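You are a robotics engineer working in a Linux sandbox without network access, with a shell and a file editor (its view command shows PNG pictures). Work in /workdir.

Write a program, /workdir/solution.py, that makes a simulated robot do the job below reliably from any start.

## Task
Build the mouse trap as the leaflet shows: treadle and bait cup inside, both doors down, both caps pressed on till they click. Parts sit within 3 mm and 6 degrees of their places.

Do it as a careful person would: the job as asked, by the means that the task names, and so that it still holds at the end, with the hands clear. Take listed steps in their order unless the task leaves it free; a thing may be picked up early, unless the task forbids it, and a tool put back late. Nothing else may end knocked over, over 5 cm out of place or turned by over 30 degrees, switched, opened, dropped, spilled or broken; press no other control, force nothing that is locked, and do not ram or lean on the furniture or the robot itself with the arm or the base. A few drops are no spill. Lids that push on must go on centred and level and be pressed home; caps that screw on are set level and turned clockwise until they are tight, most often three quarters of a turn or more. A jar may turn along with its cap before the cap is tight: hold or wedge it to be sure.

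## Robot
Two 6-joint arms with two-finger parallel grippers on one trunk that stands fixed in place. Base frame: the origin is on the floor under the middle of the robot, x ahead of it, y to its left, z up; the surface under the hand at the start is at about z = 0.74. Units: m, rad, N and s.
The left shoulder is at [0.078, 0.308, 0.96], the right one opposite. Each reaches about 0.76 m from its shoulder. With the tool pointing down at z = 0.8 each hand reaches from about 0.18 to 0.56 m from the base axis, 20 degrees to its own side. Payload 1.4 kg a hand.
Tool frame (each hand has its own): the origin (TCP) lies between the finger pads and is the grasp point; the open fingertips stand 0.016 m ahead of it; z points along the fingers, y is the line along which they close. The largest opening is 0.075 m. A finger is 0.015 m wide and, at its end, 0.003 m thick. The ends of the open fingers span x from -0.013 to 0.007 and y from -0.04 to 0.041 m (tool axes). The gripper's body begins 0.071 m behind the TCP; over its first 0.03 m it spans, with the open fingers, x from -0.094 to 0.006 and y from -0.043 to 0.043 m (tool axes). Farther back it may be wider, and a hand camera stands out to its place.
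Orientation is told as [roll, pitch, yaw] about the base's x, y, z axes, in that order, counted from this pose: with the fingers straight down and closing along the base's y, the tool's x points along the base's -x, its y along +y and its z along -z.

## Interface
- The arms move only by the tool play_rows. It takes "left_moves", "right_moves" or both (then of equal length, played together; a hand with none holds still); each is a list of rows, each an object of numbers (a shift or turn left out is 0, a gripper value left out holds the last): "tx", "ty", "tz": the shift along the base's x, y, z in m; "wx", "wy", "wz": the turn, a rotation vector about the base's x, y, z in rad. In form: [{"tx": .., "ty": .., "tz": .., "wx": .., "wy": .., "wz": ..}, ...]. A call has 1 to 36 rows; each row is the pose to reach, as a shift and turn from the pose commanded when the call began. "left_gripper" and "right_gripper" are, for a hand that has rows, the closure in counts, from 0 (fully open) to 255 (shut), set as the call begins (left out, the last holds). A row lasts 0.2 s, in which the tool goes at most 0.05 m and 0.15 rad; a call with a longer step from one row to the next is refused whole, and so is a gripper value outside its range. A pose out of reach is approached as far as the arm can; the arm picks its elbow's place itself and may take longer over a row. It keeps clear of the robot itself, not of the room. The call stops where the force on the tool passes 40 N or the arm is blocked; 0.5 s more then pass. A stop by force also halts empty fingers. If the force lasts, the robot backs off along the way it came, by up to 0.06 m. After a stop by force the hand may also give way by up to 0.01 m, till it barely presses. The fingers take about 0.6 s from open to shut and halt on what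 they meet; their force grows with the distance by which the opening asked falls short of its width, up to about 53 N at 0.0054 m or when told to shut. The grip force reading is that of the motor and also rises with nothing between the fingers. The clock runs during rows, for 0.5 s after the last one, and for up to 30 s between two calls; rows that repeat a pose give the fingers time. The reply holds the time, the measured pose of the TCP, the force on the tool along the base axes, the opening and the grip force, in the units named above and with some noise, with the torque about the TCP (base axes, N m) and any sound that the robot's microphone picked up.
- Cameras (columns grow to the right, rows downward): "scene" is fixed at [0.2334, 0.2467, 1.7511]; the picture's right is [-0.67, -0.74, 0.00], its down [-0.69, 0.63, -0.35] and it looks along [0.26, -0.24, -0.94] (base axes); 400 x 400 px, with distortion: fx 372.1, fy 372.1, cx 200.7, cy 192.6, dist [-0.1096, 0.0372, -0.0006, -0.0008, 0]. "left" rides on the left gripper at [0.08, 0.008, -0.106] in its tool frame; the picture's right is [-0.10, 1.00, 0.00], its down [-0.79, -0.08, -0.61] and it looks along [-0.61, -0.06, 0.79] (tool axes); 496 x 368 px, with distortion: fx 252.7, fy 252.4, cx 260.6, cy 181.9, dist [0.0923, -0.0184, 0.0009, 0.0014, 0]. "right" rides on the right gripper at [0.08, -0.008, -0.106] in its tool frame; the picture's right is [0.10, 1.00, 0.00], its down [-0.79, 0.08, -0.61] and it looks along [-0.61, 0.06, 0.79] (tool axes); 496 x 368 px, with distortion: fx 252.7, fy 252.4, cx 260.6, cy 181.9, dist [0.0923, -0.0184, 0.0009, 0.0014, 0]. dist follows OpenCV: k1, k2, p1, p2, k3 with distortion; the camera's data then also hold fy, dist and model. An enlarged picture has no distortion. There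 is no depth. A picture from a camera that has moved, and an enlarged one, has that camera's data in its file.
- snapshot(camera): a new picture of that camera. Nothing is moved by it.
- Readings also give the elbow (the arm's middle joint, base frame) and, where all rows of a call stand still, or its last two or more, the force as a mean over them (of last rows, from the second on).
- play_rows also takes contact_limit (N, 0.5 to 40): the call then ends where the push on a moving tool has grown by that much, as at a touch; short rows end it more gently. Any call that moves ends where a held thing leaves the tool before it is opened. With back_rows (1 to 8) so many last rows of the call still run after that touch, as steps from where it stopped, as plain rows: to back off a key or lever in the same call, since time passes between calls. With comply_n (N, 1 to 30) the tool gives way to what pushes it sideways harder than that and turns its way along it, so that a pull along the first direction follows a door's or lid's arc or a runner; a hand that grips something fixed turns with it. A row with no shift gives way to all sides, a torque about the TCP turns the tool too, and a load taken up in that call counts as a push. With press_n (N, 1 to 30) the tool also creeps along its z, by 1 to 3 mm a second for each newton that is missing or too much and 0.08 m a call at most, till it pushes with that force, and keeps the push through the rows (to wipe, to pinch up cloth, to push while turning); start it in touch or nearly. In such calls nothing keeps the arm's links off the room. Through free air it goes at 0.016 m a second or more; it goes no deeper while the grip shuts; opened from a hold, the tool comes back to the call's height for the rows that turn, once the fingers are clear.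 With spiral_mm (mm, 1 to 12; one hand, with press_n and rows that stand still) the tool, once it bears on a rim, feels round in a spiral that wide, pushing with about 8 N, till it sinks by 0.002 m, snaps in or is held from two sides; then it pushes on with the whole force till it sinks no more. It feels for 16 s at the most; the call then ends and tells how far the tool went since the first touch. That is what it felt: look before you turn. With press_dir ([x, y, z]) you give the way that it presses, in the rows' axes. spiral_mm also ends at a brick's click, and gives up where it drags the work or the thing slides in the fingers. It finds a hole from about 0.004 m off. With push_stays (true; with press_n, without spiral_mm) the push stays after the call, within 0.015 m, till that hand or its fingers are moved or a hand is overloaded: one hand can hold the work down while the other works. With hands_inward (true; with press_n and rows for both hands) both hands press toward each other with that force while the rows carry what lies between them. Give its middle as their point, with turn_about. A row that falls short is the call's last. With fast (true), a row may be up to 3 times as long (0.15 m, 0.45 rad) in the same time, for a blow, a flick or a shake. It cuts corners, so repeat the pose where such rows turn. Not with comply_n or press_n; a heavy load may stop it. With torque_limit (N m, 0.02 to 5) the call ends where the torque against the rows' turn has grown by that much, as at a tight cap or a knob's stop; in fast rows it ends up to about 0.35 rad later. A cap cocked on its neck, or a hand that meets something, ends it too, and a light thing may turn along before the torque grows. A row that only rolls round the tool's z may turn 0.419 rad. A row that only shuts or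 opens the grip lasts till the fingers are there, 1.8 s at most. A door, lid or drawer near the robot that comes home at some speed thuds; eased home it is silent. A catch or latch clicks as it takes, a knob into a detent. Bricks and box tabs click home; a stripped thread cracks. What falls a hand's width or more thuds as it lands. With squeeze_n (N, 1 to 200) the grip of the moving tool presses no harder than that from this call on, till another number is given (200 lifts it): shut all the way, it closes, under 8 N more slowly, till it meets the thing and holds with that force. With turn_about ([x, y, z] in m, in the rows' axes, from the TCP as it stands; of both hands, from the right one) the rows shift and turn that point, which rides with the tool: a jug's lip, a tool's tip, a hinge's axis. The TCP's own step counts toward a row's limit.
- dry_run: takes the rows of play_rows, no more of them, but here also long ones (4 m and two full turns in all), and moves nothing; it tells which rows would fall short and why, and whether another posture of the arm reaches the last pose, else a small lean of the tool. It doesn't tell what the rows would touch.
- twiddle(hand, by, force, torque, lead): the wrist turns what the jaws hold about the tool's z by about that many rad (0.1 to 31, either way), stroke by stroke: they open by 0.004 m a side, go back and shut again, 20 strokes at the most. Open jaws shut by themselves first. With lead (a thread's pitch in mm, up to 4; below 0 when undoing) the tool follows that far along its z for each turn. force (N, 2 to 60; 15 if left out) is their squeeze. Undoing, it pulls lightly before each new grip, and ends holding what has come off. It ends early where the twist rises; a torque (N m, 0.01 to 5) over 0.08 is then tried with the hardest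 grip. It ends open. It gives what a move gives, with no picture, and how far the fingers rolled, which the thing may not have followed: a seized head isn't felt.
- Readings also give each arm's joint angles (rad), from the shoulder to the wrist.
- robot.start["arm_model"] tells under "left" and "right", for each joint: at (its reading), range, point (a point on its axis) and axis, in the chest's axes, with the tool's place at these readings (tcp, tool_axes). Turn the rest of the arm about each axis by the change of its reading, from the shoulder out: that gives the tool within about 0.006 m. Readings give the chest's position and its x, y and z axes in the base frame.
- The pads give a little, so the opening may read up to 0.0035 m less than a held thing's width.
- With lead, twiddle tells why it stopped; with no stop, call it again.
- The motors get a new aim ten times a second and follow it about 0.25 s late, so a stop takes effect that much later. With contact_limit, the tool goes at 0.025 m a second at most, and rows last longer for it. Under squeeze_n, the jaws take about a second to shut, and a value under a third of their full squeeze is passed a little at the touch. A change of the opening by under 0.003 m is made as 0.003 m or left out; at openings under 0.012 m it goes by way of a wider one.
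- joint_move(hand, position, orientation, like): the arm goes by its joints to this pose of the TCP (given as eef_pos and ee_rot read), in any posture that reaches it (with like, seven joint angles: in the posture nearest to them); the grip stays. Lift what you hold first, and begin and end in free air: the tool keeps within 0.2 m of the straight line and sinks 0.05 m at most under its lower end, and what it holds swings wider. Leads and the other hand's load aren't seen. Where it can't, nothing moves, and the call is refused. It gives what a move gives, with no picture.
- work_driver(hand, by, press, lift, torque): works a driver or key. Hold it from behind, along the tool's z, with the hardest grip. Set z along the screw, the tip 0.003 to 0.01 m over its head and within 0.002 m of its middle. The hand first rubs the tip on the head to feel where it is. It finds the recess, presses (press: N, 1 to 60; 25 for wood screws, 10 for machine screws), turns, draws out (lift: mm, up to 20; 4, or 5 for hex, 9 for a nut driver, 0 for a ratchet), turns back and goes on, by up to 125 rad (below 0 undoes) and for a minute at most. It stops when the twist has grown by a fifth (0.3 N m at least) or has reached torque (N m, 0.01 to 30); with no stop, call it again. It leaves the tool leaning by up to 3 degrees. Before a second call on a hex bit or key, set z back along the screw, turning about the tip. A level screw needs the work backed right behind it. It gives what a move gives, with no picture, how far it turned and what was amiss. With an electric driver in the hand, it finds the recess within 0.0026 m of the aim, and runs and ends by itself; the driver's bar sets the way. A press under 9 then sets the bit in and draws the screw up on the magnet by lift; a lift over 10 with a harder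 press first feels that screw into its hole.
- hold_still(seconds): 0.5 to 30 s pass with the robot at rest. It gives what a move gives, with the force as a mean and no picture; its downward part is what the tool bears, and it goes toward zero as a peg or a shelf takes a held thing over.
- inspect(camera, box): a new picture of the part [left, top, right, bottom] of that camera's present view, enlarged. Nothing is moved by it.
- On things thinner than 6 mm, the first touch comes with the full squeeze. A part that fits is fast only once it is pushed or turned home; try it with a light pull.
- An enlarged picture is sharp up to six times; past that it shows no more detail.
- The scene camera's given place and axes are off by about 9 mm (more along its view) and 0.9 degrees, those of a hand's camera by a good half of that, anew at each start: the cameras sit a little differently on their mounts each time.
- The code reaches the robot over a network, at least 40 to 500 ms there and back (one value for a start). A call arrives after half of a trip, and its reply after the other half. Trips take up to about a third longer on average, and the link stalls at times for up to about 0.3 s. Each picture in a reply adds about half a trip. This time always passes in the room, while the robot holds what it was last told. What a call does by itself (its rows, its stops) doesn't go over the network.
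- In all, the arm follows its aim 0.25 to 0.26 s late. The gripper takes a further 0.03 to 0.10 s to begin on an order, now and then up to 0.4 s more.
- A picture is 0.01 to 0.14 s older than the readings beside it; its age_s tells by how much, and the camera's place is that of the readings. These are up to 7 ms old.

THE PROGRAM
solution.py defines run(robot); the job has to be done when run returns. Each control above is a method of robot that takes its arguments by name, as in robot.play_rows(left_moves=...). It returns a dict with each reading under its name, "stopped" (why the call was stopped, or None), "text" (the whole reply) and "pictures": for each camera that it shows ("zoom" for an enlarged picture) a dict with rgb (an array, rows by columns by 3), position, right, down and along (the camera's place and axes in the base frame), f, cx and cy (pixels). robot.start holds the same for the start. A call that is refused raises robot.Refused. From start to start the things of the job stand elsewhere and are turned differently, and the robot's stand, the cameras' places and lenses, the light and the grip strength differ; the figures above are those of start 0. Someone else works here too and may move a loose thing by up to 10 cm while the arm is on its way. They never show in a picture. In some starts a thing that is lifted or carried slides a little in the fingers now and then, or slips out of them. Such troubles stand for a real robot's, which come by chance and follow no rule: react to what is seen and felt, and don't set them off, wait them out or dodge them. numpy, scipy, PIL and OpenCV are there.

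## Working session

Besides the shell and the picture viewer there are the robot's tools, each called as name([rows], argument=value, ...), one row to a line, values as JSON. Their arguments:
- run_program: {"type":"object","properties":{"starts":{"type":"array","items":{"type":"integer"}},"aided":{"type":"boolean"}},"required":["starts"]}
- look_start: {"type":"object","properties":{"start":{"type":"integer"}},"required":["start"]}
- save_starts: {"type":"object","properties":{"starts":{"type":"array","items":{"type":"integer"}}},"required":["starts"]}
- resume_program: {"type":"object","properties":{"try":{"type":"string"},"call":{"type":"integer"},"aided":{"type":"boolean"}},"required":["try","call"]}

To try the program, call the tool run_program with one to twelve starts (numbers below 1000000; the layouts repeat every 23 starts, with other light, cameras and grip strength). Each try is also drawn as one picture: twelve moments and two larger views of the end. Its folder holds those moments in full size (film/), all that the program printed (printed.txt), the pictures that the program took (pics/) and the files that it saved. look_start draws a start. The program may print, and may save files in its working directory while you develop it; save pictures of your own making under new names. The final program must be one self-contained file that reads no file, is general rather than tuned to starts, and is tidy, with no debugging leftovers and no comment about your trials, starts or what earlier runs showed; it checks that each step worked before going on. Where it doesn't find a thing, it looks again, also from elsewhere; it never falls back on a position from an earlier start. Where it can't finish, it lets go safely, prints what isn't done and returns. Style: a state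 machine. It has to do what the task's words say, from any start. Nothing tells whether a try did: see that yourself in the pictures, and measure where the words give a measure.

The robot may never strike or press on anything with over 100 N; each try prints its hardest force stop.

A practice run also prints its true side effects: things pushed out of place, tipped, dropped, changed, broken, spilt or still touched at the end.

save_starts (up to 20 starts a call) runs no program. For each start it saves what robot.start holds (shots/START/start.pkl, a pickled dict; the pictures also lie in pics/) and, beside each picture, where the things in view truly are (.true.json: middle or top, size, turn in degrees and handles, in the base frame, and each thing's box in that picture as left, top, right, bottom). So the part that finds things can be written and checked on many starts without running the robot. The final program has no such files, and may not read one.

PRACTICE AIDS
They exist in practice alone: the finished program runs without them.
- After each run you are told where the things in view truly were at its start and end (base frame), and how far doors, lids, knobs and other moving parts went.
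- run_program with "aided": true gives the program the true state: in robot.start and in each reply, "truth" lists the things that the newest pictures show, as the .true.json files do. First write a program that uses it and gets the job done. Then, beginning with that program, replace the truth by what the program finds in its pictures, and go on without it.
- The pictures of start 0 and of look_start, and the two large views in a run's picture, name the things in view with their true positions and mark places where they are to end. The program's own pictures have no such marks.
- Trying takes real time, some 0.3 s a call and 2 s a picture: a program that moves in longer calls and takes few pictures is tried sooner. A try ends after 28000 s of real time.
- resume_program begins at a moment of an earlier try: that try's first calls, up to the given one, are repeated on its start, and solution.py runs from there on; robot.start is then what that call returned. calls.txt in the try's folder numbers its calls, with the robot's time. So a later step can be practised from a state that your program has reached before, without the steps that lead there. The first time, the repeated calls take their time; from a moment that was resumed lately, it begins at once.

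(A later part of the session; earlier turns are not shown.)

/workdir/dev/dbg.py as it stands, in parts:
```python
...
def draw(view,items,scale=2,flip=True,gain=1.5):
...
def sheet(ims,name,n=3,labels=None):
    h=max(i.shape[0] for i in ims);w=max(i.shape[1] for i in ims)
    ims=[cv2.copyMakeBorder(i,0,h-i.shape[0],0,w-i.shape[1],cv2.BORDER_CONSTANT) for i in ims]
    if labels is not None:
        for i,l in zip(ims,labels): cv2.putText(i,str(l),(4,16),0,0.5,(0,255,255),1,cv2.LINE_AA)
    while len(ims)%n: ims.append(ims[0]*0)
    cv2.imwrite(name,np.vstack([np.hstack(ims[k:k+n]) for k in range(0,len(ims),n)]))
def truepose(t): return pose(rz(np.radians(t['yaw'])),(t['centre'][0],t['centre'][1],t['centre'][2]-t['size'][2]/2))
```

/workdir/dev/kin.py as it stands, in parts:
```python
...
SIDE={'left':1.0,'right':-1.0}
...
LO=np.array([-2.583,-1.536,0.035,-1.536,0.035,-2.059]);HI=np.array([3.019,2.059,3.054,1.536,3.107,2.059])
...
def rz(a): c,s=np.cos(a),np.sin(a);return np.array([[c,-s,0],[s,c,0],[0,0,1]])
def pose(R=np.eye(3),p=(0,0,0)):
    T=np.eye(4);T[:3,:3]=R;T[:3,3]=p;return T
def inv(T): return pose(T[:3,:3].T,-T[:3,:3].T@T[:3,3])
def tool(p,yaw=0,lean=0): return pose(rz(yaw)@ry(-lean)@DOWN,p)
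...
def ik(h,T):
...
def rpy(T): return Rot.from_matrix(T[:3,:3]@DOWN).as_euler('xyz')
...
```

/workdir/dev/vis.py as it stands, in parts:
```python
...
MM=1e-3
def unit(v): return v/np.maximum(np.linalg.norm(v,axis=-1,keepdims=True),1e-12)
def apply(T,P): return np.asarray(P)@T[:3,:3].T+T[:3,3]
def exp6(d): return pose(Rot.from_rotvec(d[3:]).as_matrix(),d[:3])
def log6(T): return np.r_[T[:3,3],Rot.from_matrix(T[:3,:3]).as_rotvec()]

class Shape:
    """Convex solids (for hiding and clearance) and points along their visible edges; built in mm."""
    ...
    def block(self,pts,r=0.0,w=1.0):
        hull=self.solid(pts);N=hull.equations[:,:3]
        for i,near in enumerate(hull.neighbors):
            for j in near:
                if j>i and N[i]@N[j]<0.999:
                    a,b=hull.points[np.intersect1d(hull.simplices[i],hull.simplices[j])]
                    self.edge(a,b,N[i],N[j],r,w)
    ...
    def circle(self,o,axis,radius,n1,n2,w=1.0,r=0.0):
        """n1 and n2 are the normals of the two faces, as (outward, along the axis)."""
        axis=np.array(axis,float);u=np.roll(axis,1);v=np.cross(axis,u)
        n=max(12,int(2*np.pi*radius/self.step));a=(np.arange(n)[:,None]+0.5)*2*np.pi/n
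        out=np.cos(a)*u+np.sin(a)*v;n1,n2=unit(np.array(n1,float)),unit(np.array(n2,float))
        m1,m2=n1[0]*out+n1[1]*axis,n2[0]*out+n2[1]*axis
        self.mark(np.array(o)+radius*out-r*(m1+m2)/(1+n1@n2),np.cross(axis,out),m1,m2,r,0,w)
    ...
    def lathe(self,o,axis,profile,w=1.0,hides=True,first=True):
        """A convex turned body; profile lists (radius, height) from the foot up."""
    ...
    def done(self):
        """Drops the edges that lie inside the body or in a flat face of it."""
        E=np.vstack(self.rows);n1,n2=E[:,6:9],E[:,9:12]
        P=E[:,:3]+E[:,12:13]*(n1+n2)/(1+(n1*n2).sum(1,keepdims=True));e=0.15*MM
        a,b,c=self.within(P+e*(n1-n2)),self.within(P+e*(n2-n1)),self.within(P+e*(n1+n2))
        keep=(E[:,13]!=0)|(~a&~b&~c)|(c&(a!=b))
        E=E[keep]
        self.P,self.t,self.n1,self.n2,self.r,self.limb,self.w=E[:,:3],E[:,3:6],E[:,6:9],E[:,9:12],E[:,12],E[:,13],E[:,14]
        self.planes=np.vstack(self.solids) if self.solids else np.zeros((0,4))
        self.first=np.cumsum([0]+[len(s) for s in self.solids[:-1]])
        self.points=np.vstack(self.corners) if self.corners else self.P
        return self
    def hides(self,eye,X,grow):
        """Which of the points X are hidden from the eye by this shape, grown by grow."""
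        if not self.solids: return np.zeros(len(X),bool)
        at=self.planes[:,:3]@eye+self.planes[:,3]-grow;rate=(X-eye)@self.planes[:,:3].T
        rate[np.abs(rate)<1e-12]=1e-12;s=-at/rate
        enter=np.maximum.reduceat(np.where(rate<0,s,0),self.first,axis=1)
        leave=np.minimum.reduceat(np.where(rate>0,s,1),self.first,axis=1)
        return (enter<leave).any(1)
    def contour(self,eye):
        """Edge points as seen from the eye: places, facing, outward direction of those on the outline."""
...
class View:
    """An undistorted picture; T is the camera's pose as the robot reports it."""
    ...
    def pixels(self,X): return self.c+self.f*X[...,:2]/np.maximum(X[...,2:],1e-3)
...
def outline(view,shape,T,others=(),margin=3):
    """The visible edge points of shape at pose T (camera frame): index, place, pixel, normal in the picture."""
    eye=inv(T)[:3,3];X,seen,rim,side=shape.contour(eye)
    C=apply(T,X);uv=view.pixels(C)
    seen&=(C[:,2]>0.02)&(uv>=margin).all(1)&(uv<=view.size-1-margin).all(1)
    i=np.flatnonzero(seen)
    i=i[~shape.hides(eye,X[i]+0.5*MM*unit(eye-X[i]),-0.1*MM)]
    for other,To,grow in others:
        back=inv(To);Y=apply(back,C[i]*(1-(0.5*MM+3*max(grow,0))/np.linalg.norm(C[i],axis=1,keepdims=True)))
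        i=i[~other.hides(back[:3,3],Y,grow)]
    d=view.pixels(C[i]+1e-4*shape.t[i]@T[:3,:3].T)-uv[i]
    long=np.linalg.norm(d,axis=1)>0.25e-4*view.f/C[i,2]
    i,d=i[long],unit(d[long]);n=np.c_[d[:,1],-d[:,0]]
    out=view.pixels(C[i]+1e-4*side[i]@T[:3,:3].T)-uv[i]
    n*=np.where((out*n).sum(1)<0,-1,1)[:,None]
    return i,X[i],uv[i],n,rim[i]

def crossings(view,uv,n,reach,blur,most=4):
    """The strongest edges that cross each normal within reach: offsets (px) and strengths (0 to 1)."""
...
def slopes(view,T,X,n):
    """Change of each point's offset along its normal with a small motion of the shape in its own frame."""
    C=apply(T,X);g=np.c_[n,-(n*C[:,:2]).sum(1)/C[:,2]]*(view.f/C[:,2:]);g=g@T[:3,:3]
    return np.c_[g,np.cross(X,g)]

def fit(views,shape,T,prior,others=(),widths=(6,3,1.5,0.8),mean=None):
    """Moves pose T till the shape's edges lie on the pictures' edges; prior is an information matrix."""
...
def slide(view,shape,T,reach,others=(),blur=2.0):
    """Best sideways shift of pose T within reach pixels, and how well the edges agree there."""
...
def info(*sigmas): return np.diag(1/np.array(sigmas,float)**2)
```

```bash
cd /workdir/dev; cat > parm.py <<'EOF'
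def board(p):
    s=Shape(3.0);s.box((-110,110),(-58,58),(-p['th'],0),p['bev'],0.7)
    for b in (-1,1):
        s.lathe((0,b*p['posty'],0),(0,0,1),[(p['postr'],0),(p['postr'],p['posth']-p['postc']),(p['postt'],p['posth'])])
        for a in (-1,1):
            s.lathe((a*p['pinx'],b*p['piny'],0),(0,0,1),[(p['pinr'],0),(p['pinr'],p['pinh']-p['pinc']),(p['pint'],p['pinh'])])
            s.block([(p['fx']+a*x,b*y,z) for y in (p['fy0'],p['fy1']) for x,z in [(p['f0'],0),(p['f1'],0),(p['f1'],p['fh']),(p['ft'],p['fh']),(p['f0'],p['fc'])]])
        s.block([(x,b*y,z) for x in (-p['railx'],p['railx']) for y,z in [(p['r0'],0),(p['r1'],0),(p['r1'],p['rh']),(p['rt'],p['rh']),(p['r0'],p['rc'])]])
    o=(p['ringx'],0,0);top=(p['ringx'],0,p['ringh'])
    s.lathe(o,(0,0,1),[(p['ringo'],0),(p['ringo'],p['ringh'])],hides=False)
    s.circle(top,(0,0,1),p['ringi'],(-1,0),(0,1))
    return s.done()
P={}
P['board']=dict(th=12,bev=0.5,posty=44,postr=3,posth=75,postc=2,postt=2,pinx=80,piny=44,pinr=2.5,pinh=9,pinc=2,pint=1.7,fx=-49,fy0=19,fy1=23,f0=2.3,f1=5.5,fh=8,ft=4.7,fc=5,railx=60,r0=29,r1=32,rh=9,rt=30.5,rc=6,ringx=38,ringo=15.5,ringh=6,ringi=13)
def guide(p):
    s=Shape(3.0)
    for b in (-1,1):
        s.box((-8,8),(b*p['yo'],b*p['ys']),(0,78))
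        s.box((-8,8),(b*p['yo'],b*52),(0,p['fh']))
        s.circle((0,b*p['hy'],p['fh']),(0,0,1),p['hr'],(-1,0),(0,1))
        s.box((b*p['sx'],b*8),(-p['yi'],p['yi']),(p['zb'],78))
        for a in (-1,1): s.box((a*p['sx'],a*8),(b*p['yi'],b*p['ys']),(0,78))
    return s.done()
P['guide']=dict(yo=36,ys=32.5,fh=8,hy=44,hr=3.5,sx=4,yi=26,zb=60)
def treadle(p):
    s=Shape(2.0)
    s.box((p['x0'],p['x1']),(-p['y'],p['y']),(p['z0'],p['z1']))
    s.box((p['t0'],p['t1']),(-p['ty'],p['ty']),(p['z1'],28),p['tb'])
    s.lathe((p['ax'],-22,p['az']),(0,1,0),[(p['ar'],0),(p['ar'],44)])
    return s.done()
P['treadle']=dict(x0=-26,x1=26,y=18.5,z0=4,z1=6,t0=-10,t1=14,ty=2,tb=0.5,ax=-24,az=2,ar=2)
def cup(p):
    s=Shape(2.0);s.lathe((0,0,0),(0,0,1),[(p['r0'],0),(12,p['c']),(12,p['h'])]);s.circle((0,0,p['h']),(0,0,1),p['ri'],(-1,0),(0,1));return s.done()
P['cup']=dict(r0=11,c=1,h=24,ri=10)
def cap(p):
    s=Shape(1.5);s.lathe((0,0,0),(0,0,1),[(7.5,0),(7.5,p['c']),(p['rt'],p['h'])]);return s.done()
P['cap']=dict(c=13,rt=4,h=16)
def handle(p):
    s=Shape(2.5);s.box((-9,9),(-53,53),(0,p['th']))
    s.lathe((0,-p['gl'],p['gz']),(0,1,0),[(p['gr'],0),(p['gr'],2*p['gl'])])
    for b in (-1,1):
        s.circle((0,b*p['hy'],p['th']),(0,0,1),p['hr'],(-1,0),(0,1))
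        s.rod((0,b*p['ly'],p['th']+2),(0,b*p['ly'],p['gz']-5),p['lr'])
    return s.done()
P['handle']=dict(th=3,gl=17,gz=32,gr=6.5,hy=44,hr=4,ly=21,lr=2)
def door(p):
    s=Shape(3.0);s.box((-p['t'],p['t']),(-31,31),(0,p['h']))
    s.box((-6,6),(-p['gl'],p['gl']),(p['g0'],102),p['b'])
    return s.done()
P['door']=dict(t=1.2,h=88,gl=20,g0=86,b=1.5)
def tunnel(p):
    s=Shape(4.0);x,y,z,r=p['x'],p['y'],p['z'],p['r']
    for b in (-1,1):
        s.rod((-x,b*y,z),(x,b*y,z),r);s.rod((-x,b*y,p['z0']),(x,b*y,p['z0']),r);s.rod((b*x,-y,z),(b*x,y,z),r)
        for a in (-1,1): s.rod((a*x,b*y,p['z0']),(a*x,b*y,z),r)
    return s.done()
P['tunnel']=dict(x=69,y=27,z=59,r=1.0,z0=1)
def bundle(make,p,groups,Ts,free,rounds=(3,2,1.5,1,0.8,0.8),others=None):
    p=dict(p)
    for width in rounds:
        base=make(p);alts=[make({**p,k:p[k]+1e-3}) for k in free]
        n=len(free);N=n+6*len(groups);H=np.zeros((N,N));b=np.zeros(N);H[:n,:n]=np.eye(n)/1.0**2;qs=[]
        for g,(vs,T) in enumerate(zip(groups,Ts)):
            o=others[g] if others else ()
            T,_,q,_=fit(vs,base,T,info(.005,.005,.005,.03,.03,.03),o,widths=(width,));Ts[g]=T;qs.append(q);sl=slice(n+6*g,n+6*g+6);H[sl,sl]+=info(.005,.005,.005,.03,.03,.03)
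            for v in vs:
                i,X,uv,nn,rim=outline(v,base,T,o);off,power=crossings(v,uv,nn,2.5*width+1,0.7 if width<2 else 1.2)
                like=power*np.exp(-0.5*(off/width)**2);share=like/(like.sum(1,keepdims=True)+0.15)
                J=np.zeros((len(i),N));J[:,sl]=slopes(v,T,X,nn)
                for k,a in enumerate(alts):
                    if len(a.P)==len(base.P): J[:,k]=((v.pixels(apply(T,a.contour(inv(T)[:3,3])[0][i]))-uv)*nn).sum(1)/1e-3
                J[:,:n]=np.clip(J[:,:n],-30,30)
                w=share.sum(1)/max(width,1)**2;H+=J.T@(J*w[:,None]);b+=J.T@((share*off).sum(1)/max(width,1)**2)
        d=np.linalg.solve(H,b)
        for k,f in enumerate(free): p[f]+=d[k]
        for g in range(len(groups)): Ts[g]=Ts[g]@exp6(d[n+6*g:n+6*g+6])
    sd=np.sqrt(np.diag(np.linalg.inv(H)))
    print(' '.join(f'{k}={p[k]:.2f}({s:.2f})' for k,s in zip(free,sd)),np.round(qs,2));return p,Ts
EOF
cat > m2.py <<'EOF'
for f in ['kin','vis','dbg','parm']: exec(open(f+'.py').read())
L=pickle.load(open('../runs/005_start0/log.pkl','rb'))
V={i:View(l[2]['pictures']['zoom']) for i,l in enumerate(L) if l[0]=='inspect'}
B=pose(rz(np.radians(-89)),(0.526,0.098,0.752))
s=board(P['board']);Ts=[];G=[]
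for g in [3,9,15,21,27]:
    vs=[V[g],V[g+1],V[g+2]];T=inv(vs[0].T)@B
    T,sc=slide(vs[0],s,T,50,blur=3.0)
    T,H,q,c=fit(vs[:1],s,T,info(.01,.01,.01,.05,.05,.05),widths=(12,8,6,3,1.5));Ts.append(T);G.append(vs)
p=P['board']
p,Ts=bundle(board,p,G,Ts,list(p),rounds=(5,4,3,3,3,2,2,2,1.5,1.5,1,1,0.8,0.8))
s=board(p)
sheet([draw(V[i],[(s,Ts[g])],1.6) for g,i in [(0,4),(0,5),(2,16),(2,17)]],'/tmp/a.png',2)
EOF
time python3 m2.py
```

```text
th=12.86(0.10) bev=1.78(0.13) posty=42.72(0.03) postr=2.98(0.01) posth=73.22(0.07) postc=1.42(0.08) postt=2.00(0.02) pinx=78.31(0.05) piny=43.69(0.03) pinr=2.84(0.02) pinh=11.04(0.05) pinc=1.22(0.07) pint=1.67(0.02) fx=-46.65(0.04) fy0=19.60(0.06) fy1=24.16(0.05) f0=4.51(0.00) f1=4.51(0.04) fh=8.74(0.14) ft=4.51(0.00) fc=7.89(1.00) railx=59.64(0.05) r0=28.43(0.03) r1=32.43(0.02) rh=9.09(0.03) rt=30.34(0.02) rc=4.97(0.04) ringx=37.76(0.03) ringo=16.34(0.02) ringh=7.02(0.04) ringi=13.83(0.03) [0.77 0.75 0.78 0.7  0.8 ]
real	0m18.064s
user	0m26.272s
sys	0m0.511s
```

View /tmp/a.png

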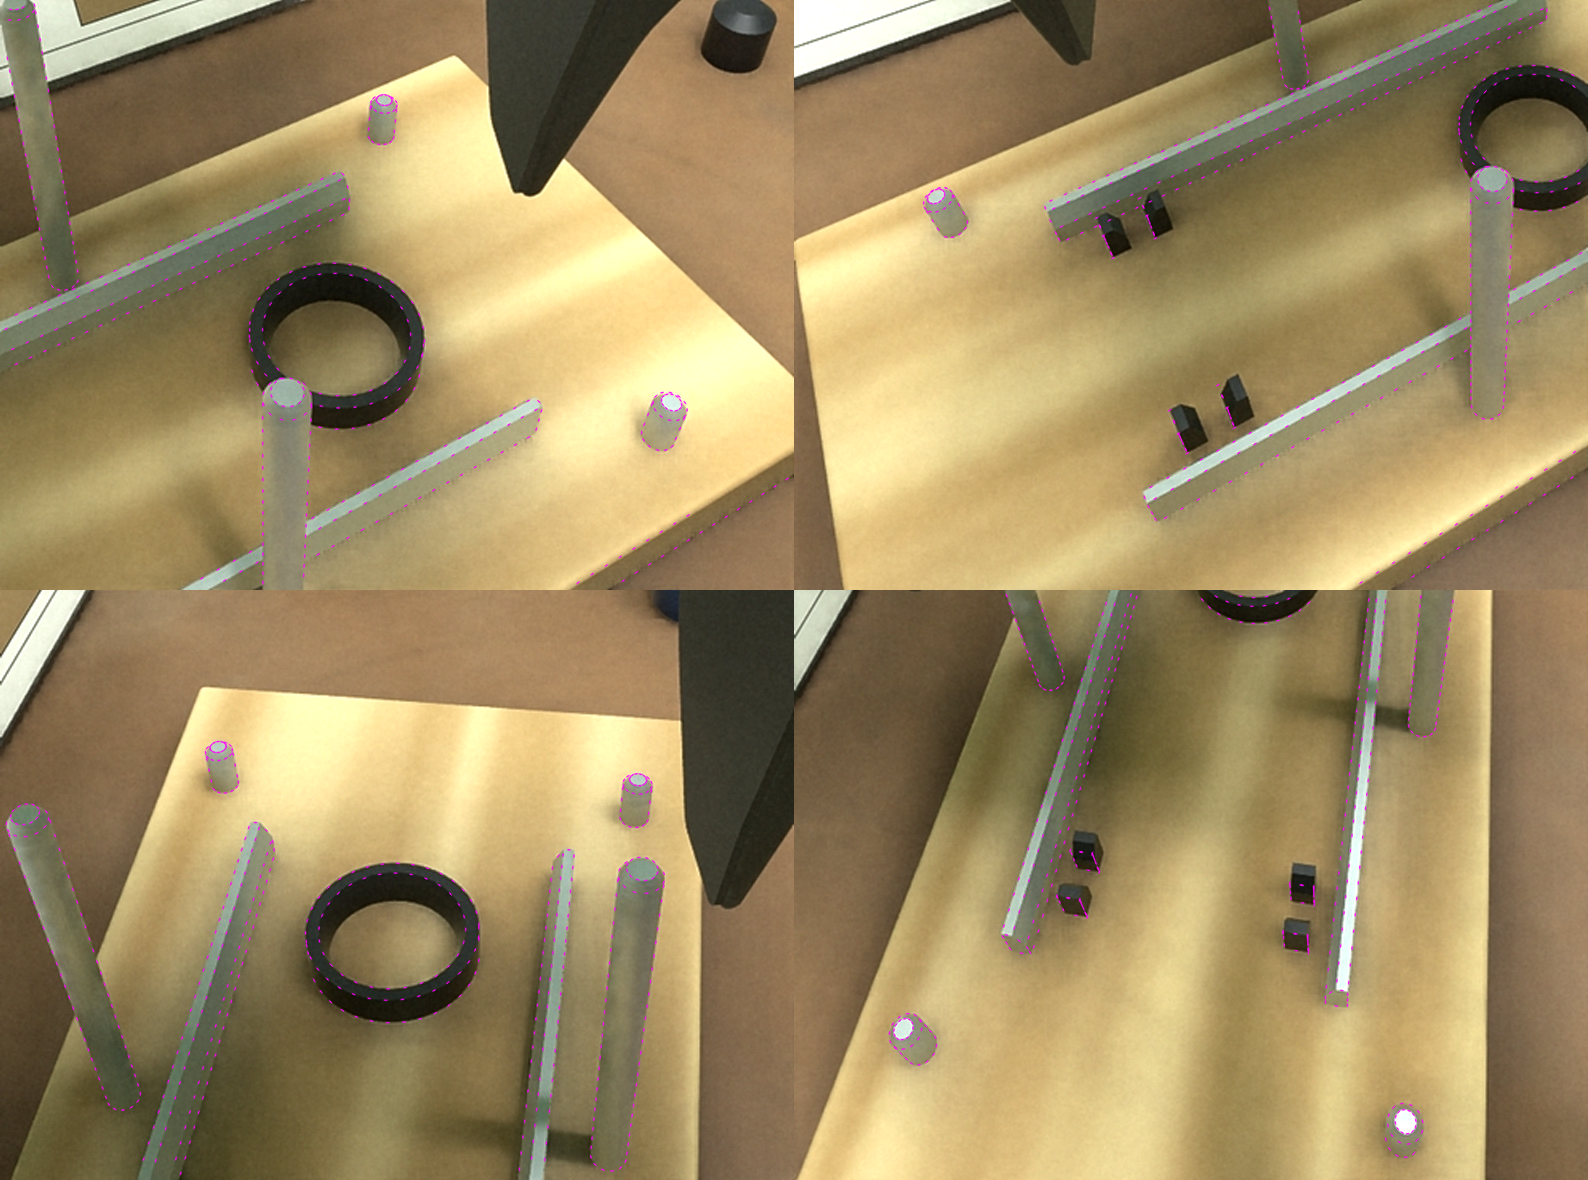

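```bash
cd /workdir/dev; python3 - <<'EOF'
s=open('vis.py').read()
s=s.replace("""    i=i[~shape.hides(eye,X[i]+0.5*MM*unit(eye-X[i]),-0.1*MM)]""","""    Y=X[i]+shape.lift[i]
    i=i[~shape.hides(eye,Y+0.5*MM*unit(eye-Y),-0.1*MM)]""")
s=s.replace("""        self.planes=np.vstack""","""        self.lift=self.r[:,None]*(self.n1+self.n2)
        self.planes=np.vstack""")
open('vis.py','w').write(s)
EOF
cat > m2.py <<'EOF'
for f in ['kin','vis','dbg','parm']: exec(open(f+'.py').read())
L=pickle.load(open('../runs/005_start0/log.pkl','rb'))
V={i:View(l[2]['pictures']['zoom']) for i,l in enumerate(L) if l[0]=='inspect'}
B=pose(rz(np.radians(-89)),(0.526,0.098,0.754))
p=P['board'];p.update(th=14,bev=1,posty=43,posth=73.6,postc=1.5,pinx=79,pinr=2.9,pinh=11,pinc=1.3,fx=-47,fy0=19.7,fy1=24.2,f0=2.7,f1=6.5,ft=5.5,fh=9,fc=6,r0=28.6,r1=32.6,rt=30.6,rc=5,ringo=16.4,ringi=13.9,ringh=7)
s=board(p);Ts=[];G=[]
for g in [3,9,15,21,27]:
    vs=[V[g],V[g+1],V[g+2]];T=inv(vs[0].T)@B
    T,sc=slide(vs[0],s,T,50,blur=3.0)
    T,H,q,c=fit(vs[:1],s,T,info(.01,.01,.01,.05,.05,.05),widths=(12,8,6,3,1.5));Ts.append(T);G.append(vs)
p,Ts=bundle(board,p,G,Ts,list(p),rounds=(2,1.5,1.5,1,1,0.8,0.8))
for vs,T in zip(G,Ts): print(log6(inv(B)@vs[0].T@T))
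tr={}
for l in L:
    for t in l[2]['truth']: tr[t['name'],tuple(t['centre'][:2])]=t
ims=[]
for name,make,ids in [('guide',guide,[33,37,41,45]),('tunnel',tunnel,[49,53,57,61]),('treadle',treadle,[67,71,75]),('cup',cup,[81,85,89]),('cap',cap,[95,99,103]),('handle',handle,[109,113,117]),('door',door,[123,127,131])]:
    p=P[name];s=make(p);G=[];Ts=[]
    for i in ids:
        v=V[i];cands=[t for t in L[i][2]['truth'] if t['name'].endswith(name)]
        t=min(cands,key=lambda t:np.linalg.norm(v.pixels(apply(inv(v.T),t['centre']))-v.size/2))
        T=inv(v.T)@truepose(t);T,sc=slide(v,s,T,150,blur=4.0)
        T,H,q,c=fit([v],s,T,info(.005,.005,.005,.04,.04,.04),widths=(12,8,6,3));G.append([v]);Ts.append(T)
    print(name);p,Ts=bundle(make,p,G,Ts,list(p),rounds=(8,6,5,4,3,3,2,2,1.5,1,1,0.8));s=make(p)
    ims+=[draw(G[k][0],[(s,Ts[k])],1.0) for k in (0,1)]
sheet(ims,'/tmp/a.png',4)
EOF
time python3 m2.py
```

```text
th=13.14(0.09) bev=1.31(0.09) posty=42.93(0.02) postr=2.99(0.01) posth=73.81(0.06) postc=1.41(0.08) postt=2.01(0.03) pinx=78.73(0.03) piny=43.92(0.03) pinr=2.91(0.02) pinh=11.19(0.05) pinc=1.60(0.08) pint=1.68(0.02) fx=-45.40(0.04) fy0=19.75(0.04) fy1=24.27(0.04) f0=2.84(0.05) f1=6.06(0.05) fh=9.30(0.09) ft=5.50(0.08) fc=5.38(0.19) railx=59.97(0.04) r0=28.60(0.02) r1=32.59(0.02) rh=9.24(0.03) rt=30.49(0.02) rc=5.06(0.04) ringx=37.95(0.03) ringo=16.41(0.02) ringh=7.16(0.04) ringi=13.90(0.02) [0.78 0.78 0.8  0.73 0.8 ]
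[-0.0075 -0.0042 -0.0003 -0.0566  0.0015 -0.0155]
[-0.0048 -0.0086 -0.0012 -0.0562  0.0031 -0.0193]
[-0.0056 -0.0013 -0.0003 -0.0543  0.0034 -0.0144]
[ 0.     -0.0069  0.0006 -0.0522 -0.0064 -0.0179]
[-0.0062 -0.0045 -0.0073 -0.0505  0.017  -0.0247]
guide
yo=36.49(0.06) ys=32.28(0.09) fh=9.39(0.17) hy=44.00(1.00) hr=3.50(1.00) sx=4.22(0.03) yi=26.22(0.05) zb=57.82(0.11) [0.75 0.73 0.75 0.77]
tunnel
x=69.87(0.58) y=26.70(0.22) z=58.11(0.69) r=0.00(0.01) z0=1.87(0.77) [0.8  0.76 0.77 0.8 ]
treadle
x0=-24.30(0.45) x1=25.41(0.47) y=18.36(0.07) z0=6.15(0.16) z1=6.15(0.16) t0=-9.05(0.45) t1=11.39(0.46) ty=1.88(0.08) tb=0.35(0.28) ax=-23.88(0.45) az=4.57(0.19) ar=0.00(0.02) [0.78 0.79 0.77]
cup
r0=10.96(0.55) c=1.27(0.58) h=23.70(0.58) ri=10.00(1.00) [0.83 0.84 0.85]
cap
c=13.25(0.08) rt=3.99(0.02) h=16.30(0.09) [0.8  0.8  0.78]
handle
th=0.01(0.09) gl=17.03(0.07) gz=28.27(0.17) gr=6.45(0.03) hy=43.13(0.08) hr=3.76(0.05) ly=20.24(0.06) lr=0.14(0.05) [0.84 0.93 0.87]
door
t=0.02(0.04) h=86.91(0.21) gl=19.62(0.11) g0=85.53(0.22) b=2.33(0.20) [0.66 0.62 0.62]
real	0m14.030s
user	0m17.729s
sys	0m0.684s
```

View /tmp/a.png

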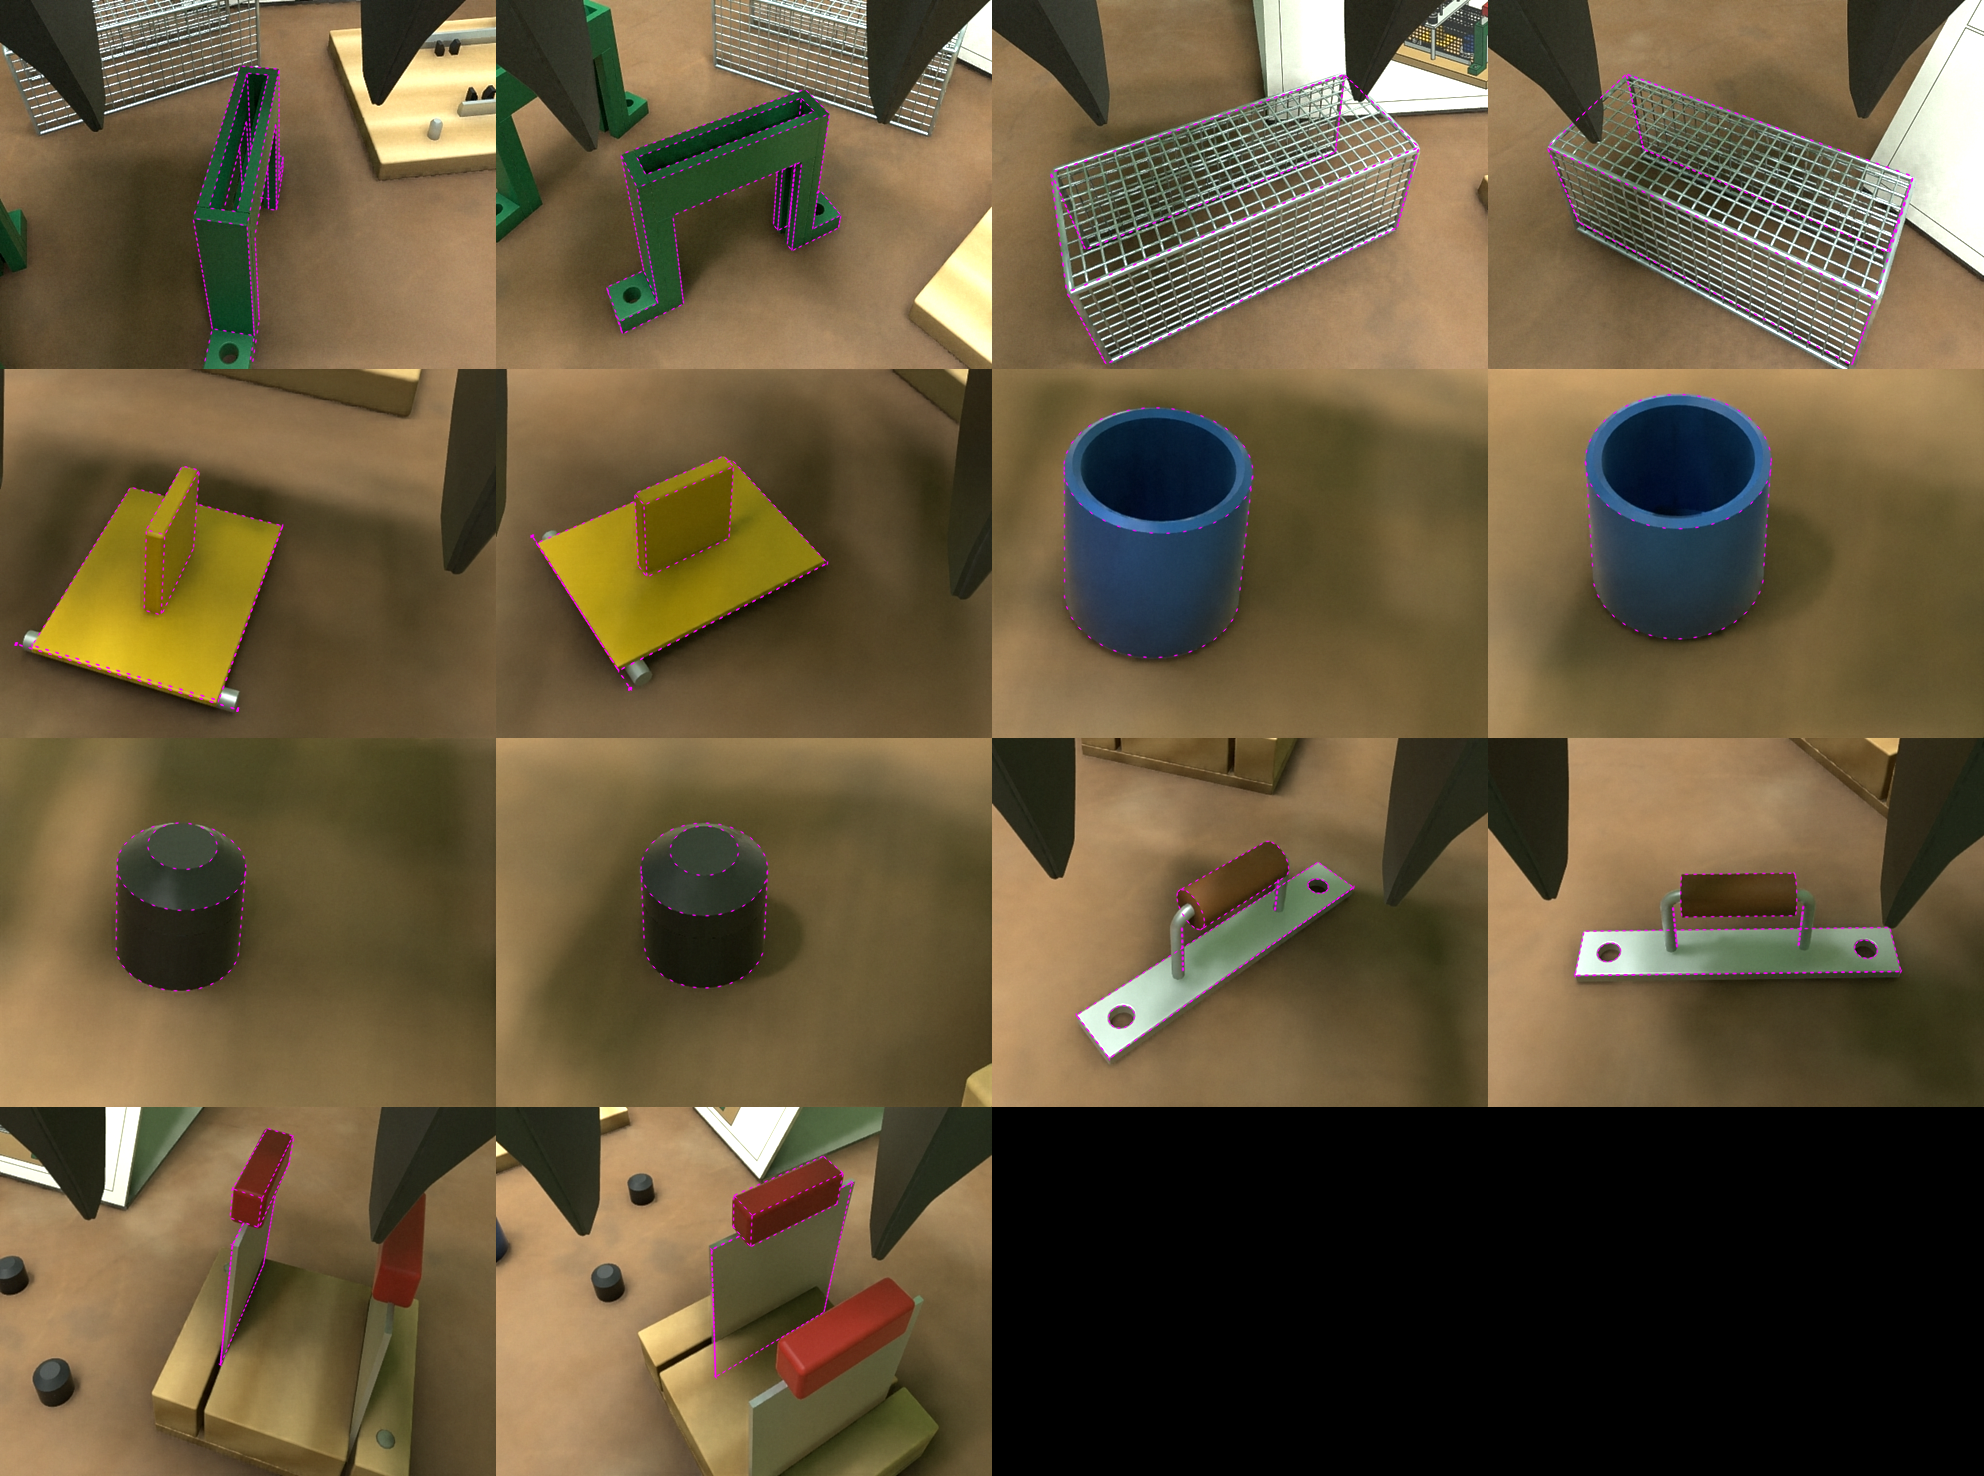

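```bash
cd /workdir/dev; cat > expbase.py <<'EOF'
import time,pickle,cv2
LOG=[]
class X:
    def __init__(s,robot):
        s.robot=robot;s.r=robot.start;s.tr={}
        for t in robot.start.get('truth',[]): s.tr.setdefault(t['name'].split()[-1],[]).append(t)
    def call(s,name,tag=None,**k):
        r=getattr(s.robot,name)(**k)
        if 'time' in r: s.r=r
        LOG.append((name,k,r,tag,s.r));return r
    def jm(s,h,T):
        try: return s.call('joint_move',hand=h,position=T[:3,3].tolist(),orientation=rpy(T).tolist())
        except s.robot.Refused as e: print('refused',e)
    def ok(s,h,T):
        q=ik(h,T);return q is not None and (q>LO+0.05).all() and (q<HI-0.03).all()
    def zoom(s,cam,box,tag): return s.call('inspect',tag,camera=cam,box=box)
    def grip(s,h,v,**k): return s.call('play_rows',**{h+'_moves':[{}]*4,h+'_gripper':v},**k)
    def save(s): pickle.dump([('start',None,s.robot.start,None,s.robot.start)]+LOG,open('log.pkl','wb'))
EOF
cat > exp3.py <<'EOF'
def run(robot):
    x=X(robot);b=x.tr['board'][0];c=np.array(b['centre']);rng=np.random.default_rng(1)
    home={'left':tool((0.2,0.5,0.97),0.6),'right':tool((0.2,-0.5,0.97),-0.6)}
    for h in SIDE: x.jm(h,home[h])
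    for h in SIDE:
        x.jm(h,tool((0.33,0.12*SIDE[h],0.95),0,0.2));n=0
        while n<14:
            yaw=rng.uniform(-1.7,1.7);lean=rng.uniform(-0.2,0.6);T=tool((0,0,0),yaw,lean);z=rng.uniform(0.88,0.96)
            d=T[:3,:3]@[-0.45,0,0.89];cam=T[:3,:3]@[0.08,0,-0.106]
            k=(z+cam[2]-0.76)/-d[2];T[:3,3]=np.r_[c[:2]+rng.uniform(-.05,.05,2),0.76]-k*d-cam
            if not x.ok(h,T) or k>0.36 or (T@[-0.044,0,-0.1,1])[0]>0.56 or T[0,3]>0.56: continue
            n+=1;x.jm(h,T);x.call('hold_still',seconds=0.5);x.zoom(h,[90,20,430,270],'cal')
        for d in [(3,0,0),(-3,0,0),(0,3,0),(0,-3,0),(0,0,3),(0,0,-3),(1,0,0),(0,1,0)]:
            x.call('play_rows',**{h+'_moves':[dict(tx=d[0]*1e-3,ty=d[1]*1e-3,tz=d[2]*1e-3)]*2});x.zoom(h,[90,20,430,270],'small')
        x.jm(h,tool((0.4,0.2*SIDE[h],0.9),0,0))
        for v in (0,64,128,192,255):
            x.grip(h,v);x.zoom(h,[0,0,496,368],'finger');x.zoom(h,[150,110,370,274],'fingerzoom')
        x.grip(h,0);x.jm(h,home[h])
    if abs(b['yaw']+89)<1:
        x.jm('left',tool((0.36,0.17,0.93),-np.pi/2,0.85))
        for yaw in (0,np.pi/2,0.8):
            x.jm('right',tool((0.38,-0.13,0.89),yaw))
            for v in (0,255):
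                x.grip('right',v);x.zoom('left',[110,110,410,330],'other')
    x.save()
EOF
cat kin.py expbase.py exp3.py > ../solution.py
```

```text
(no output)
```

run_program(starts=[0,14,22,17], aided=true)

```text
start 0: the program ran to its end; ended at 148 s after 172 calls; force stops 1, the hardest at 40 N; side effects: none; picture: runs/006_start0/film.png
truly, at the start (base frame, m): trap board middle [0.526, 0.098, 0.784], turned -89.0 degrees; trap treadle middle [0.38, 0.027, 0.754], turned 2.0 degrees; bait cup middle [0.473, -0.074, 0.752], turned -75.0 degrees; mesh tunnel middle [0.565, 0.332, 0.77], turned -70.0 degrees; carrying handle middle [0.429, -0.288, 0.759], turned -121.0 degrees; door guide middle [0.406, 0.372, 0.779], turned -74.0 degrees; drop door middle [0.56, -0.201, 0.797], turned -90.0 degrees; door guide middle [0.43, 0.273, 0.779], turned -104.0 degrees; drop door middle [0.56, -0.257, 0.797], turned -90.0 degrees; push cap middle [0.522, -0.134, 0.748], turned 14.0 degrees; push cap middle [0.564, -0.081, 0.748], turned 81.0 degrees
truly, at the end (base frame, m): trap board middle [0.526, 0.098, 0.784], turned -89.0 degrees; trap treadle middle [0.38, 0.027, 0.754], turned 2.0 degrees; bait cup middle [0.473, -0.074, 0.752], turned -75.0 degrees; mesh tunnel middle [0.565, 0.332, 0.77], turned -70.0 degrees; carrying handle middle [0.429, -0.288, 0.759], turned -121.0 degrees; door guide middle [0.406, 0.372, 0.779], turned -74.0 degrees; drop door middle [0.56, -0.201, 0.797], turned -90.0 degrees; door guide middle [0.43, 0.273, 0.779], turned -104.0 degrees; drop door middle [0.56, -0.257, 0.797], turned -90.0 degrees; push cap middle [0.522, -0.134, 0.748], turned 14.0 degrees; push cap middle [0.564, -0.081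, 0.748], turned 81.0 degrees; mouse trap leaflet middle [0.731, 0.099, 0.873], turned -91.0 degrees

start 14: the program ran to its end; ended at 129 s after 156 calls; force stops 2, the hardest at 40 N; side effects: none; picture: runs/006_start14/film.png
truly, at the start (base frame, m): trap board middle [0.534, 0.135, 0.784], turned -84.0 degrees; trap treadle middle [0.37, 0.096, 0.754], turned -73.0 degrees; bait cup middle [0.551, 0.333, 0.752], turned 126.0 degrees; mesh tunnel middle [0.59, 0.446, 0.77], turned -102.0 degrees; carrying handle middle [0.409, -0.161, 0.759], turned 49.0 degrees; door guide middle [0.4, 0.427, 0.779], turned -111.0 degrees; drop door middle [0.56, -0.151, 0.797], turned -90.0 degrees; door guide middle [0.441, 0.307, 0.779], turned -86.0 degrees; drop door middle [0.56, -0.207, 0.797], turned -90.0 degrees; push cap middle [0.441, -0.009, 0.748], turned -20.0 degrees; push cap middle [0.446, -0.252, 0.748], turned 52.0 degrees
truly, at the end (base frame, m): trap board middle [0.534, 0.135, 0.784], turned -84.0 degrees; trap treadle middle [0.37, 0.096, 0.754], turned -73.0 degrees; bait cup middle [0.551, 0.333, 0.752], turned 126.0 degrees; mesh tunnel middle [0.59, 0.446, 0.77], turned -102.0 degrees; carrying handle middle [0.409, -0.161, 0.759], turned 49.0 degrees; door guide middle [0.4, 0.427, 0.779], turned -111.0 degrees; drop door middle [0.56, -0.151, 0.797], turned -90.0 degrees; door guide middle [0.441, 0.307, 0.779], turned -86.0 degrees; drop door middle [0.56, -0.207, 0.797], turned -90.0 degrees; push cap middle [0.441, -0.009, 0.748], turned -20.0 degrees; push cap middle [0.446, -0.252, 0.748], turned 52.0 degrees

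start 22: the program ran to its end; ended at 127 s after 156 calls; force stops 1, the hardest at 40 N; side effects: none; picture: runs/006_start22/film.png
truly, at the start (base frame, m): trap board middle [0.502, 0.118, 0.784], turned 101.0 degrees; trap treadle middle [0.374, -0.03, 0.754], turned 40.0 degrees; bait cup middle [0.614, 0.34, 0.752], turned -179.0 degrees; mesh tunnel middle [0.602, 0.439, 0.77], turned -50.0 degrees; carrying handle middle [0.537, -0.329, 0.759], turned -58.0 degrees; door guide middle [0.395, 0.49, 0.779], turned -70.0 degrees; drop door middle [0.56, -0.151, 0.797], turned -90.0 degrees; door guide middle [0.394, 0.318, 0.779], turned -112.0 degrees; drop door middle [0.56, -0.207, 0.797], turned -90.0 degrees; push cap middle [0.372, 0.26, 0.748], turned 6.0 degrees; push cap middle [0.433, -0.11, 0.748], turned -176.0 degrees
truly, at the end (base frame, m): trap board middle [0.502, 0.118, 0.784], turned 101.0 degrees; trap treadle middle [0.374, -0.03, 0.754], turned 40.0 degrees; bait cup middle [0.614, 0.34, 0.752], turned -179.0 degrees; mesh tunnel middle [0.602, 0.439, 0.77], turned -50.0 degrees; carrying handle middle [0.537, -0.329, 0.759], turned -58.0 degrees; door guide middle [0.395, 0.49, 0.779], turned -70.0 degrees; drop door middle [0.56, -0.151, 0.797], turned -90.0 degrees; door guide middle [0.394, 0.318, 0.779], turned -112.0 degrees; drop door middle [0.56, -0.207, 0.797], turned -90.0 degrees; push cap middle [0.372, 0.26, 0.748], turned 6.0 degrees; push cap middle [0.433, -0.11, 0.748], turned -176.0 degrees

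start 17: the program ran to its end; ended at 112 s after 156 calls; force stops 1, the hardest at 40 N; side effects: none; picture: runs/006_start17/film.png
truly, at the start (base frame, m): trap board middle [0.539, 0.027, 0.784], turned -98.0 degrees; trap treadle middle [0.349, 0.052, 0.754], turned -75.0 degrees; bait cup middle [0.532, 0.185, 0.752], turned -177.0 degrees; mesh tunnel middle [0.584, 0.308, 0.77], turned -115.0 degrees; carrying handle middle [0.443, -0.299, 0.759], turned -169.0 degrees; door guide middle [0.455, 0.354, 0.779], turned -79.0 degrees; drop door middle [0.56, -0.251, 0.797], turned -90.0 degrees; door guide middle [0.438, 0.271, 0.779], turned -98.0 degrees; drop door middle [0.56, -0.307, 0.797], turned -90.0 degrees; push cap middle [0.409, 0.143, 0.748], turned -79.0 degrees; push cap middle [0.494, -0.363, 0.748], turned 61.0 degrees
truly, at the end (base frame, m): trap board middle [0.539, 0.027, 0.784], turned -98.0 degrees; trap treadle middle [0.349, 0.052, 0.754], turned -75.0 degrees; bait cup middle [0.532, 0.185, 0.752], turned -177.0 degrees; mesh tunnel middle [0.584, 0.308, 0.77], turned -115.0 degrees; carrying handle middle [0.443, -0.299, 0.759], turned -169.0 degrees; door guide middle [0.455, 0.354, 0.779], turned -79.0 degrees; drop door middle [0.56, -0.251, 0.797], turned -90.0 degrees; door guide middle [0.438, 0.271, 0.779], turned -98.0 degrees; drop door middle [0.56, -0.307, 0.797], turned -90.0 degrees; push cap middle [0.409, 0.143, 0.748], turned -79.0 degrees; push cap middle [0.494, -0.363, 0.748], turned 61.0 degrees
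```

```bash
cd /workdir; ls runs
```

```text
003_start8
004_start0
005_start0
006_start0
006_start14
006_start17
006_start22
```

```bash
cd /workdir/dev; cat > m3.py <<'EOF'
for f in ['kin','vis','dbg']: exec(open(f+'.py').read())
for s in (0,14,22,17):
    L=pickle.load(open(f'../runs/006_start{s}/log.pkl','rb'))
    for i,l in enumerate(L):
        if l[2]['stopped']: print(s,i,l[0],l[1],l[2]['stopped'],[l[2][k] for k in ('left_eef_pos','left_ft_force','right_eef_pos','right_ft_force')])
L=pickle.load(open(f'../runs/006_start0/log.pkl','rb'))
ims=[np.ascontiguousarray(np.clip(l[2]['pictures']['zoom']['rgb'][::-1,::-1,::-1]*1.8,0,255).astype(np.uint8)) for l in L if l[3]=='other']
fi=[l for l in L if l[3]=='finger'];fz=[l for l in L if l[3]=='fingerzoom']
ims+=[np.ascontiguousarray(np.clip(l[2]['pictures']['zoom']['rgb'][::-1,::-1,::-1]*1.8,0,255).astype(np.uint8)) for l in [fi[0],fi[2],fi[4],fz[1],fz[3],fz[4]]]
print([l[4]['left_width'] for l in fi[:5]])
sheet(ims,'/tmp/a.png',3)
EOF
python3 m3.py
```

```text
0 2 joint_move {'hand': 'right', 'position': [0.2, -0.5, 0.97], 'orientation': [0.0, 0.0, -0.6000000000000001]} stopped (right hand): the force on the tool passed its limit at 40 N (the readings are from after the stop); the commanded pose is now the measured one [[0.2004, 0.5007, 0.9705], [-0.5, -0.8, 0.9], [0.2875, -0.413, 0.9756], [1.0, 0.9, -0.1]]
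0 156 joint_move {'hand': 'right', 'position': [0.2, -0.5, 0.97], 'orientation': [0.0, 0.0, -0.6000000000000001]} stopped (right hand): the arm was blocked (forearm on something outside); the commanded pose is now the measured one [[0.1997, 0.5003, 0.9695], [1.4, 1.2, 0.3], [0.323, -0.4204, 0.9499], [-0.7, 0.8, -0.1]]
14 2 joint_move {'hand': 'right', 'position': [0.2, -0.5, 0.97], 'orientation': [0.0, 0.0, -0.6000000000000001]} stopped (right hand): the force on the tool passed its limit at 40 N (the readings are from after the stop); the commanded pose is now the measured one [[0.2001, 0.4999, 0.9698], [0.2, -0.4, 0.4], [0.3095, -0.3629, 0.9755], [0.0, 0.9, 0.6]]
14 156 joint_move {'hand': 'right', 'position': [0.2, -0.5, 0.97], 'orientation': [0.0, 0.0, -0.6000000000000001]} stopped (right hand): the force on the tool passed its limit at 40 N (the readings are from after the stop); the commanded pose is now the measured one [[0.1995, 0.501, 0.9696], [0.1, -0.7, -0.5], [0.3651, -0.37, 0.9373], [-1.2, 0.7, 0.2]]
22 2 joint_move {'hand': 'right', 'position': [0.2, -0.5, 0.97], 'orientation': [0.0, 0.0, -0.6000000000000001]} stopped (right hand): the force on the tool passed its limit at 40 N (the readings are from after the stop); the commanded pose is now the measured one [[0.1995, 0.5008, 0.9698], [-0.3, -0.7, -0.8], [0.3029, -0.3665, 0.9764], [-1.5, 0.7, -1.2]]
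22 156 joint_move {'hand': 'right', 'position': [0.2, -0.5, 0.97], 'orientation': [0.0, 0.0, -0.6000000000000001]} stopped (right hand): the arm was blocked (forearm on something outside); the commanded pose is now the measured one [[0.1998, 0.5005, 0.9694], [0.3, 0.6, 0.5], [0.3509, -0.3765, 0.9413], [2.4, 0.9, 1.6]]
17 2 joint_move {'hand': 'right', 'position': [0.2, -0.5, 0.97], 'orientation': [0.0, 0.0, -0.6000000000000001]} stopped (right hand): the arm was blocked (forearm on something outside); the commanded pose is now the measured one [[0.1996, 0.5004, 0.9702], [-1.0, -1.8, -0.3], [0.2513, -0.461, 0.9733], [0.1, -0.5, 0.1]]
17 156 joint_move {'hand': 'right', 'position': [0.2, -0.5, 0.97], 'orientation': [0.0, 0.0, -0.6000000000000001]} stopped (right hand): the force on the tool passed its limit at 40 N (the readings are from after the stop); the commanded pose is now the measured one [[0.2006, 0.5002, 0.9703], [0.7, -1.1, -0.8], [0.2813, -0.463, 0.958], [-0.1, 0.4, 0.2]]
[0.075, 0.056, 0.037, 0.019, 0.0]
```

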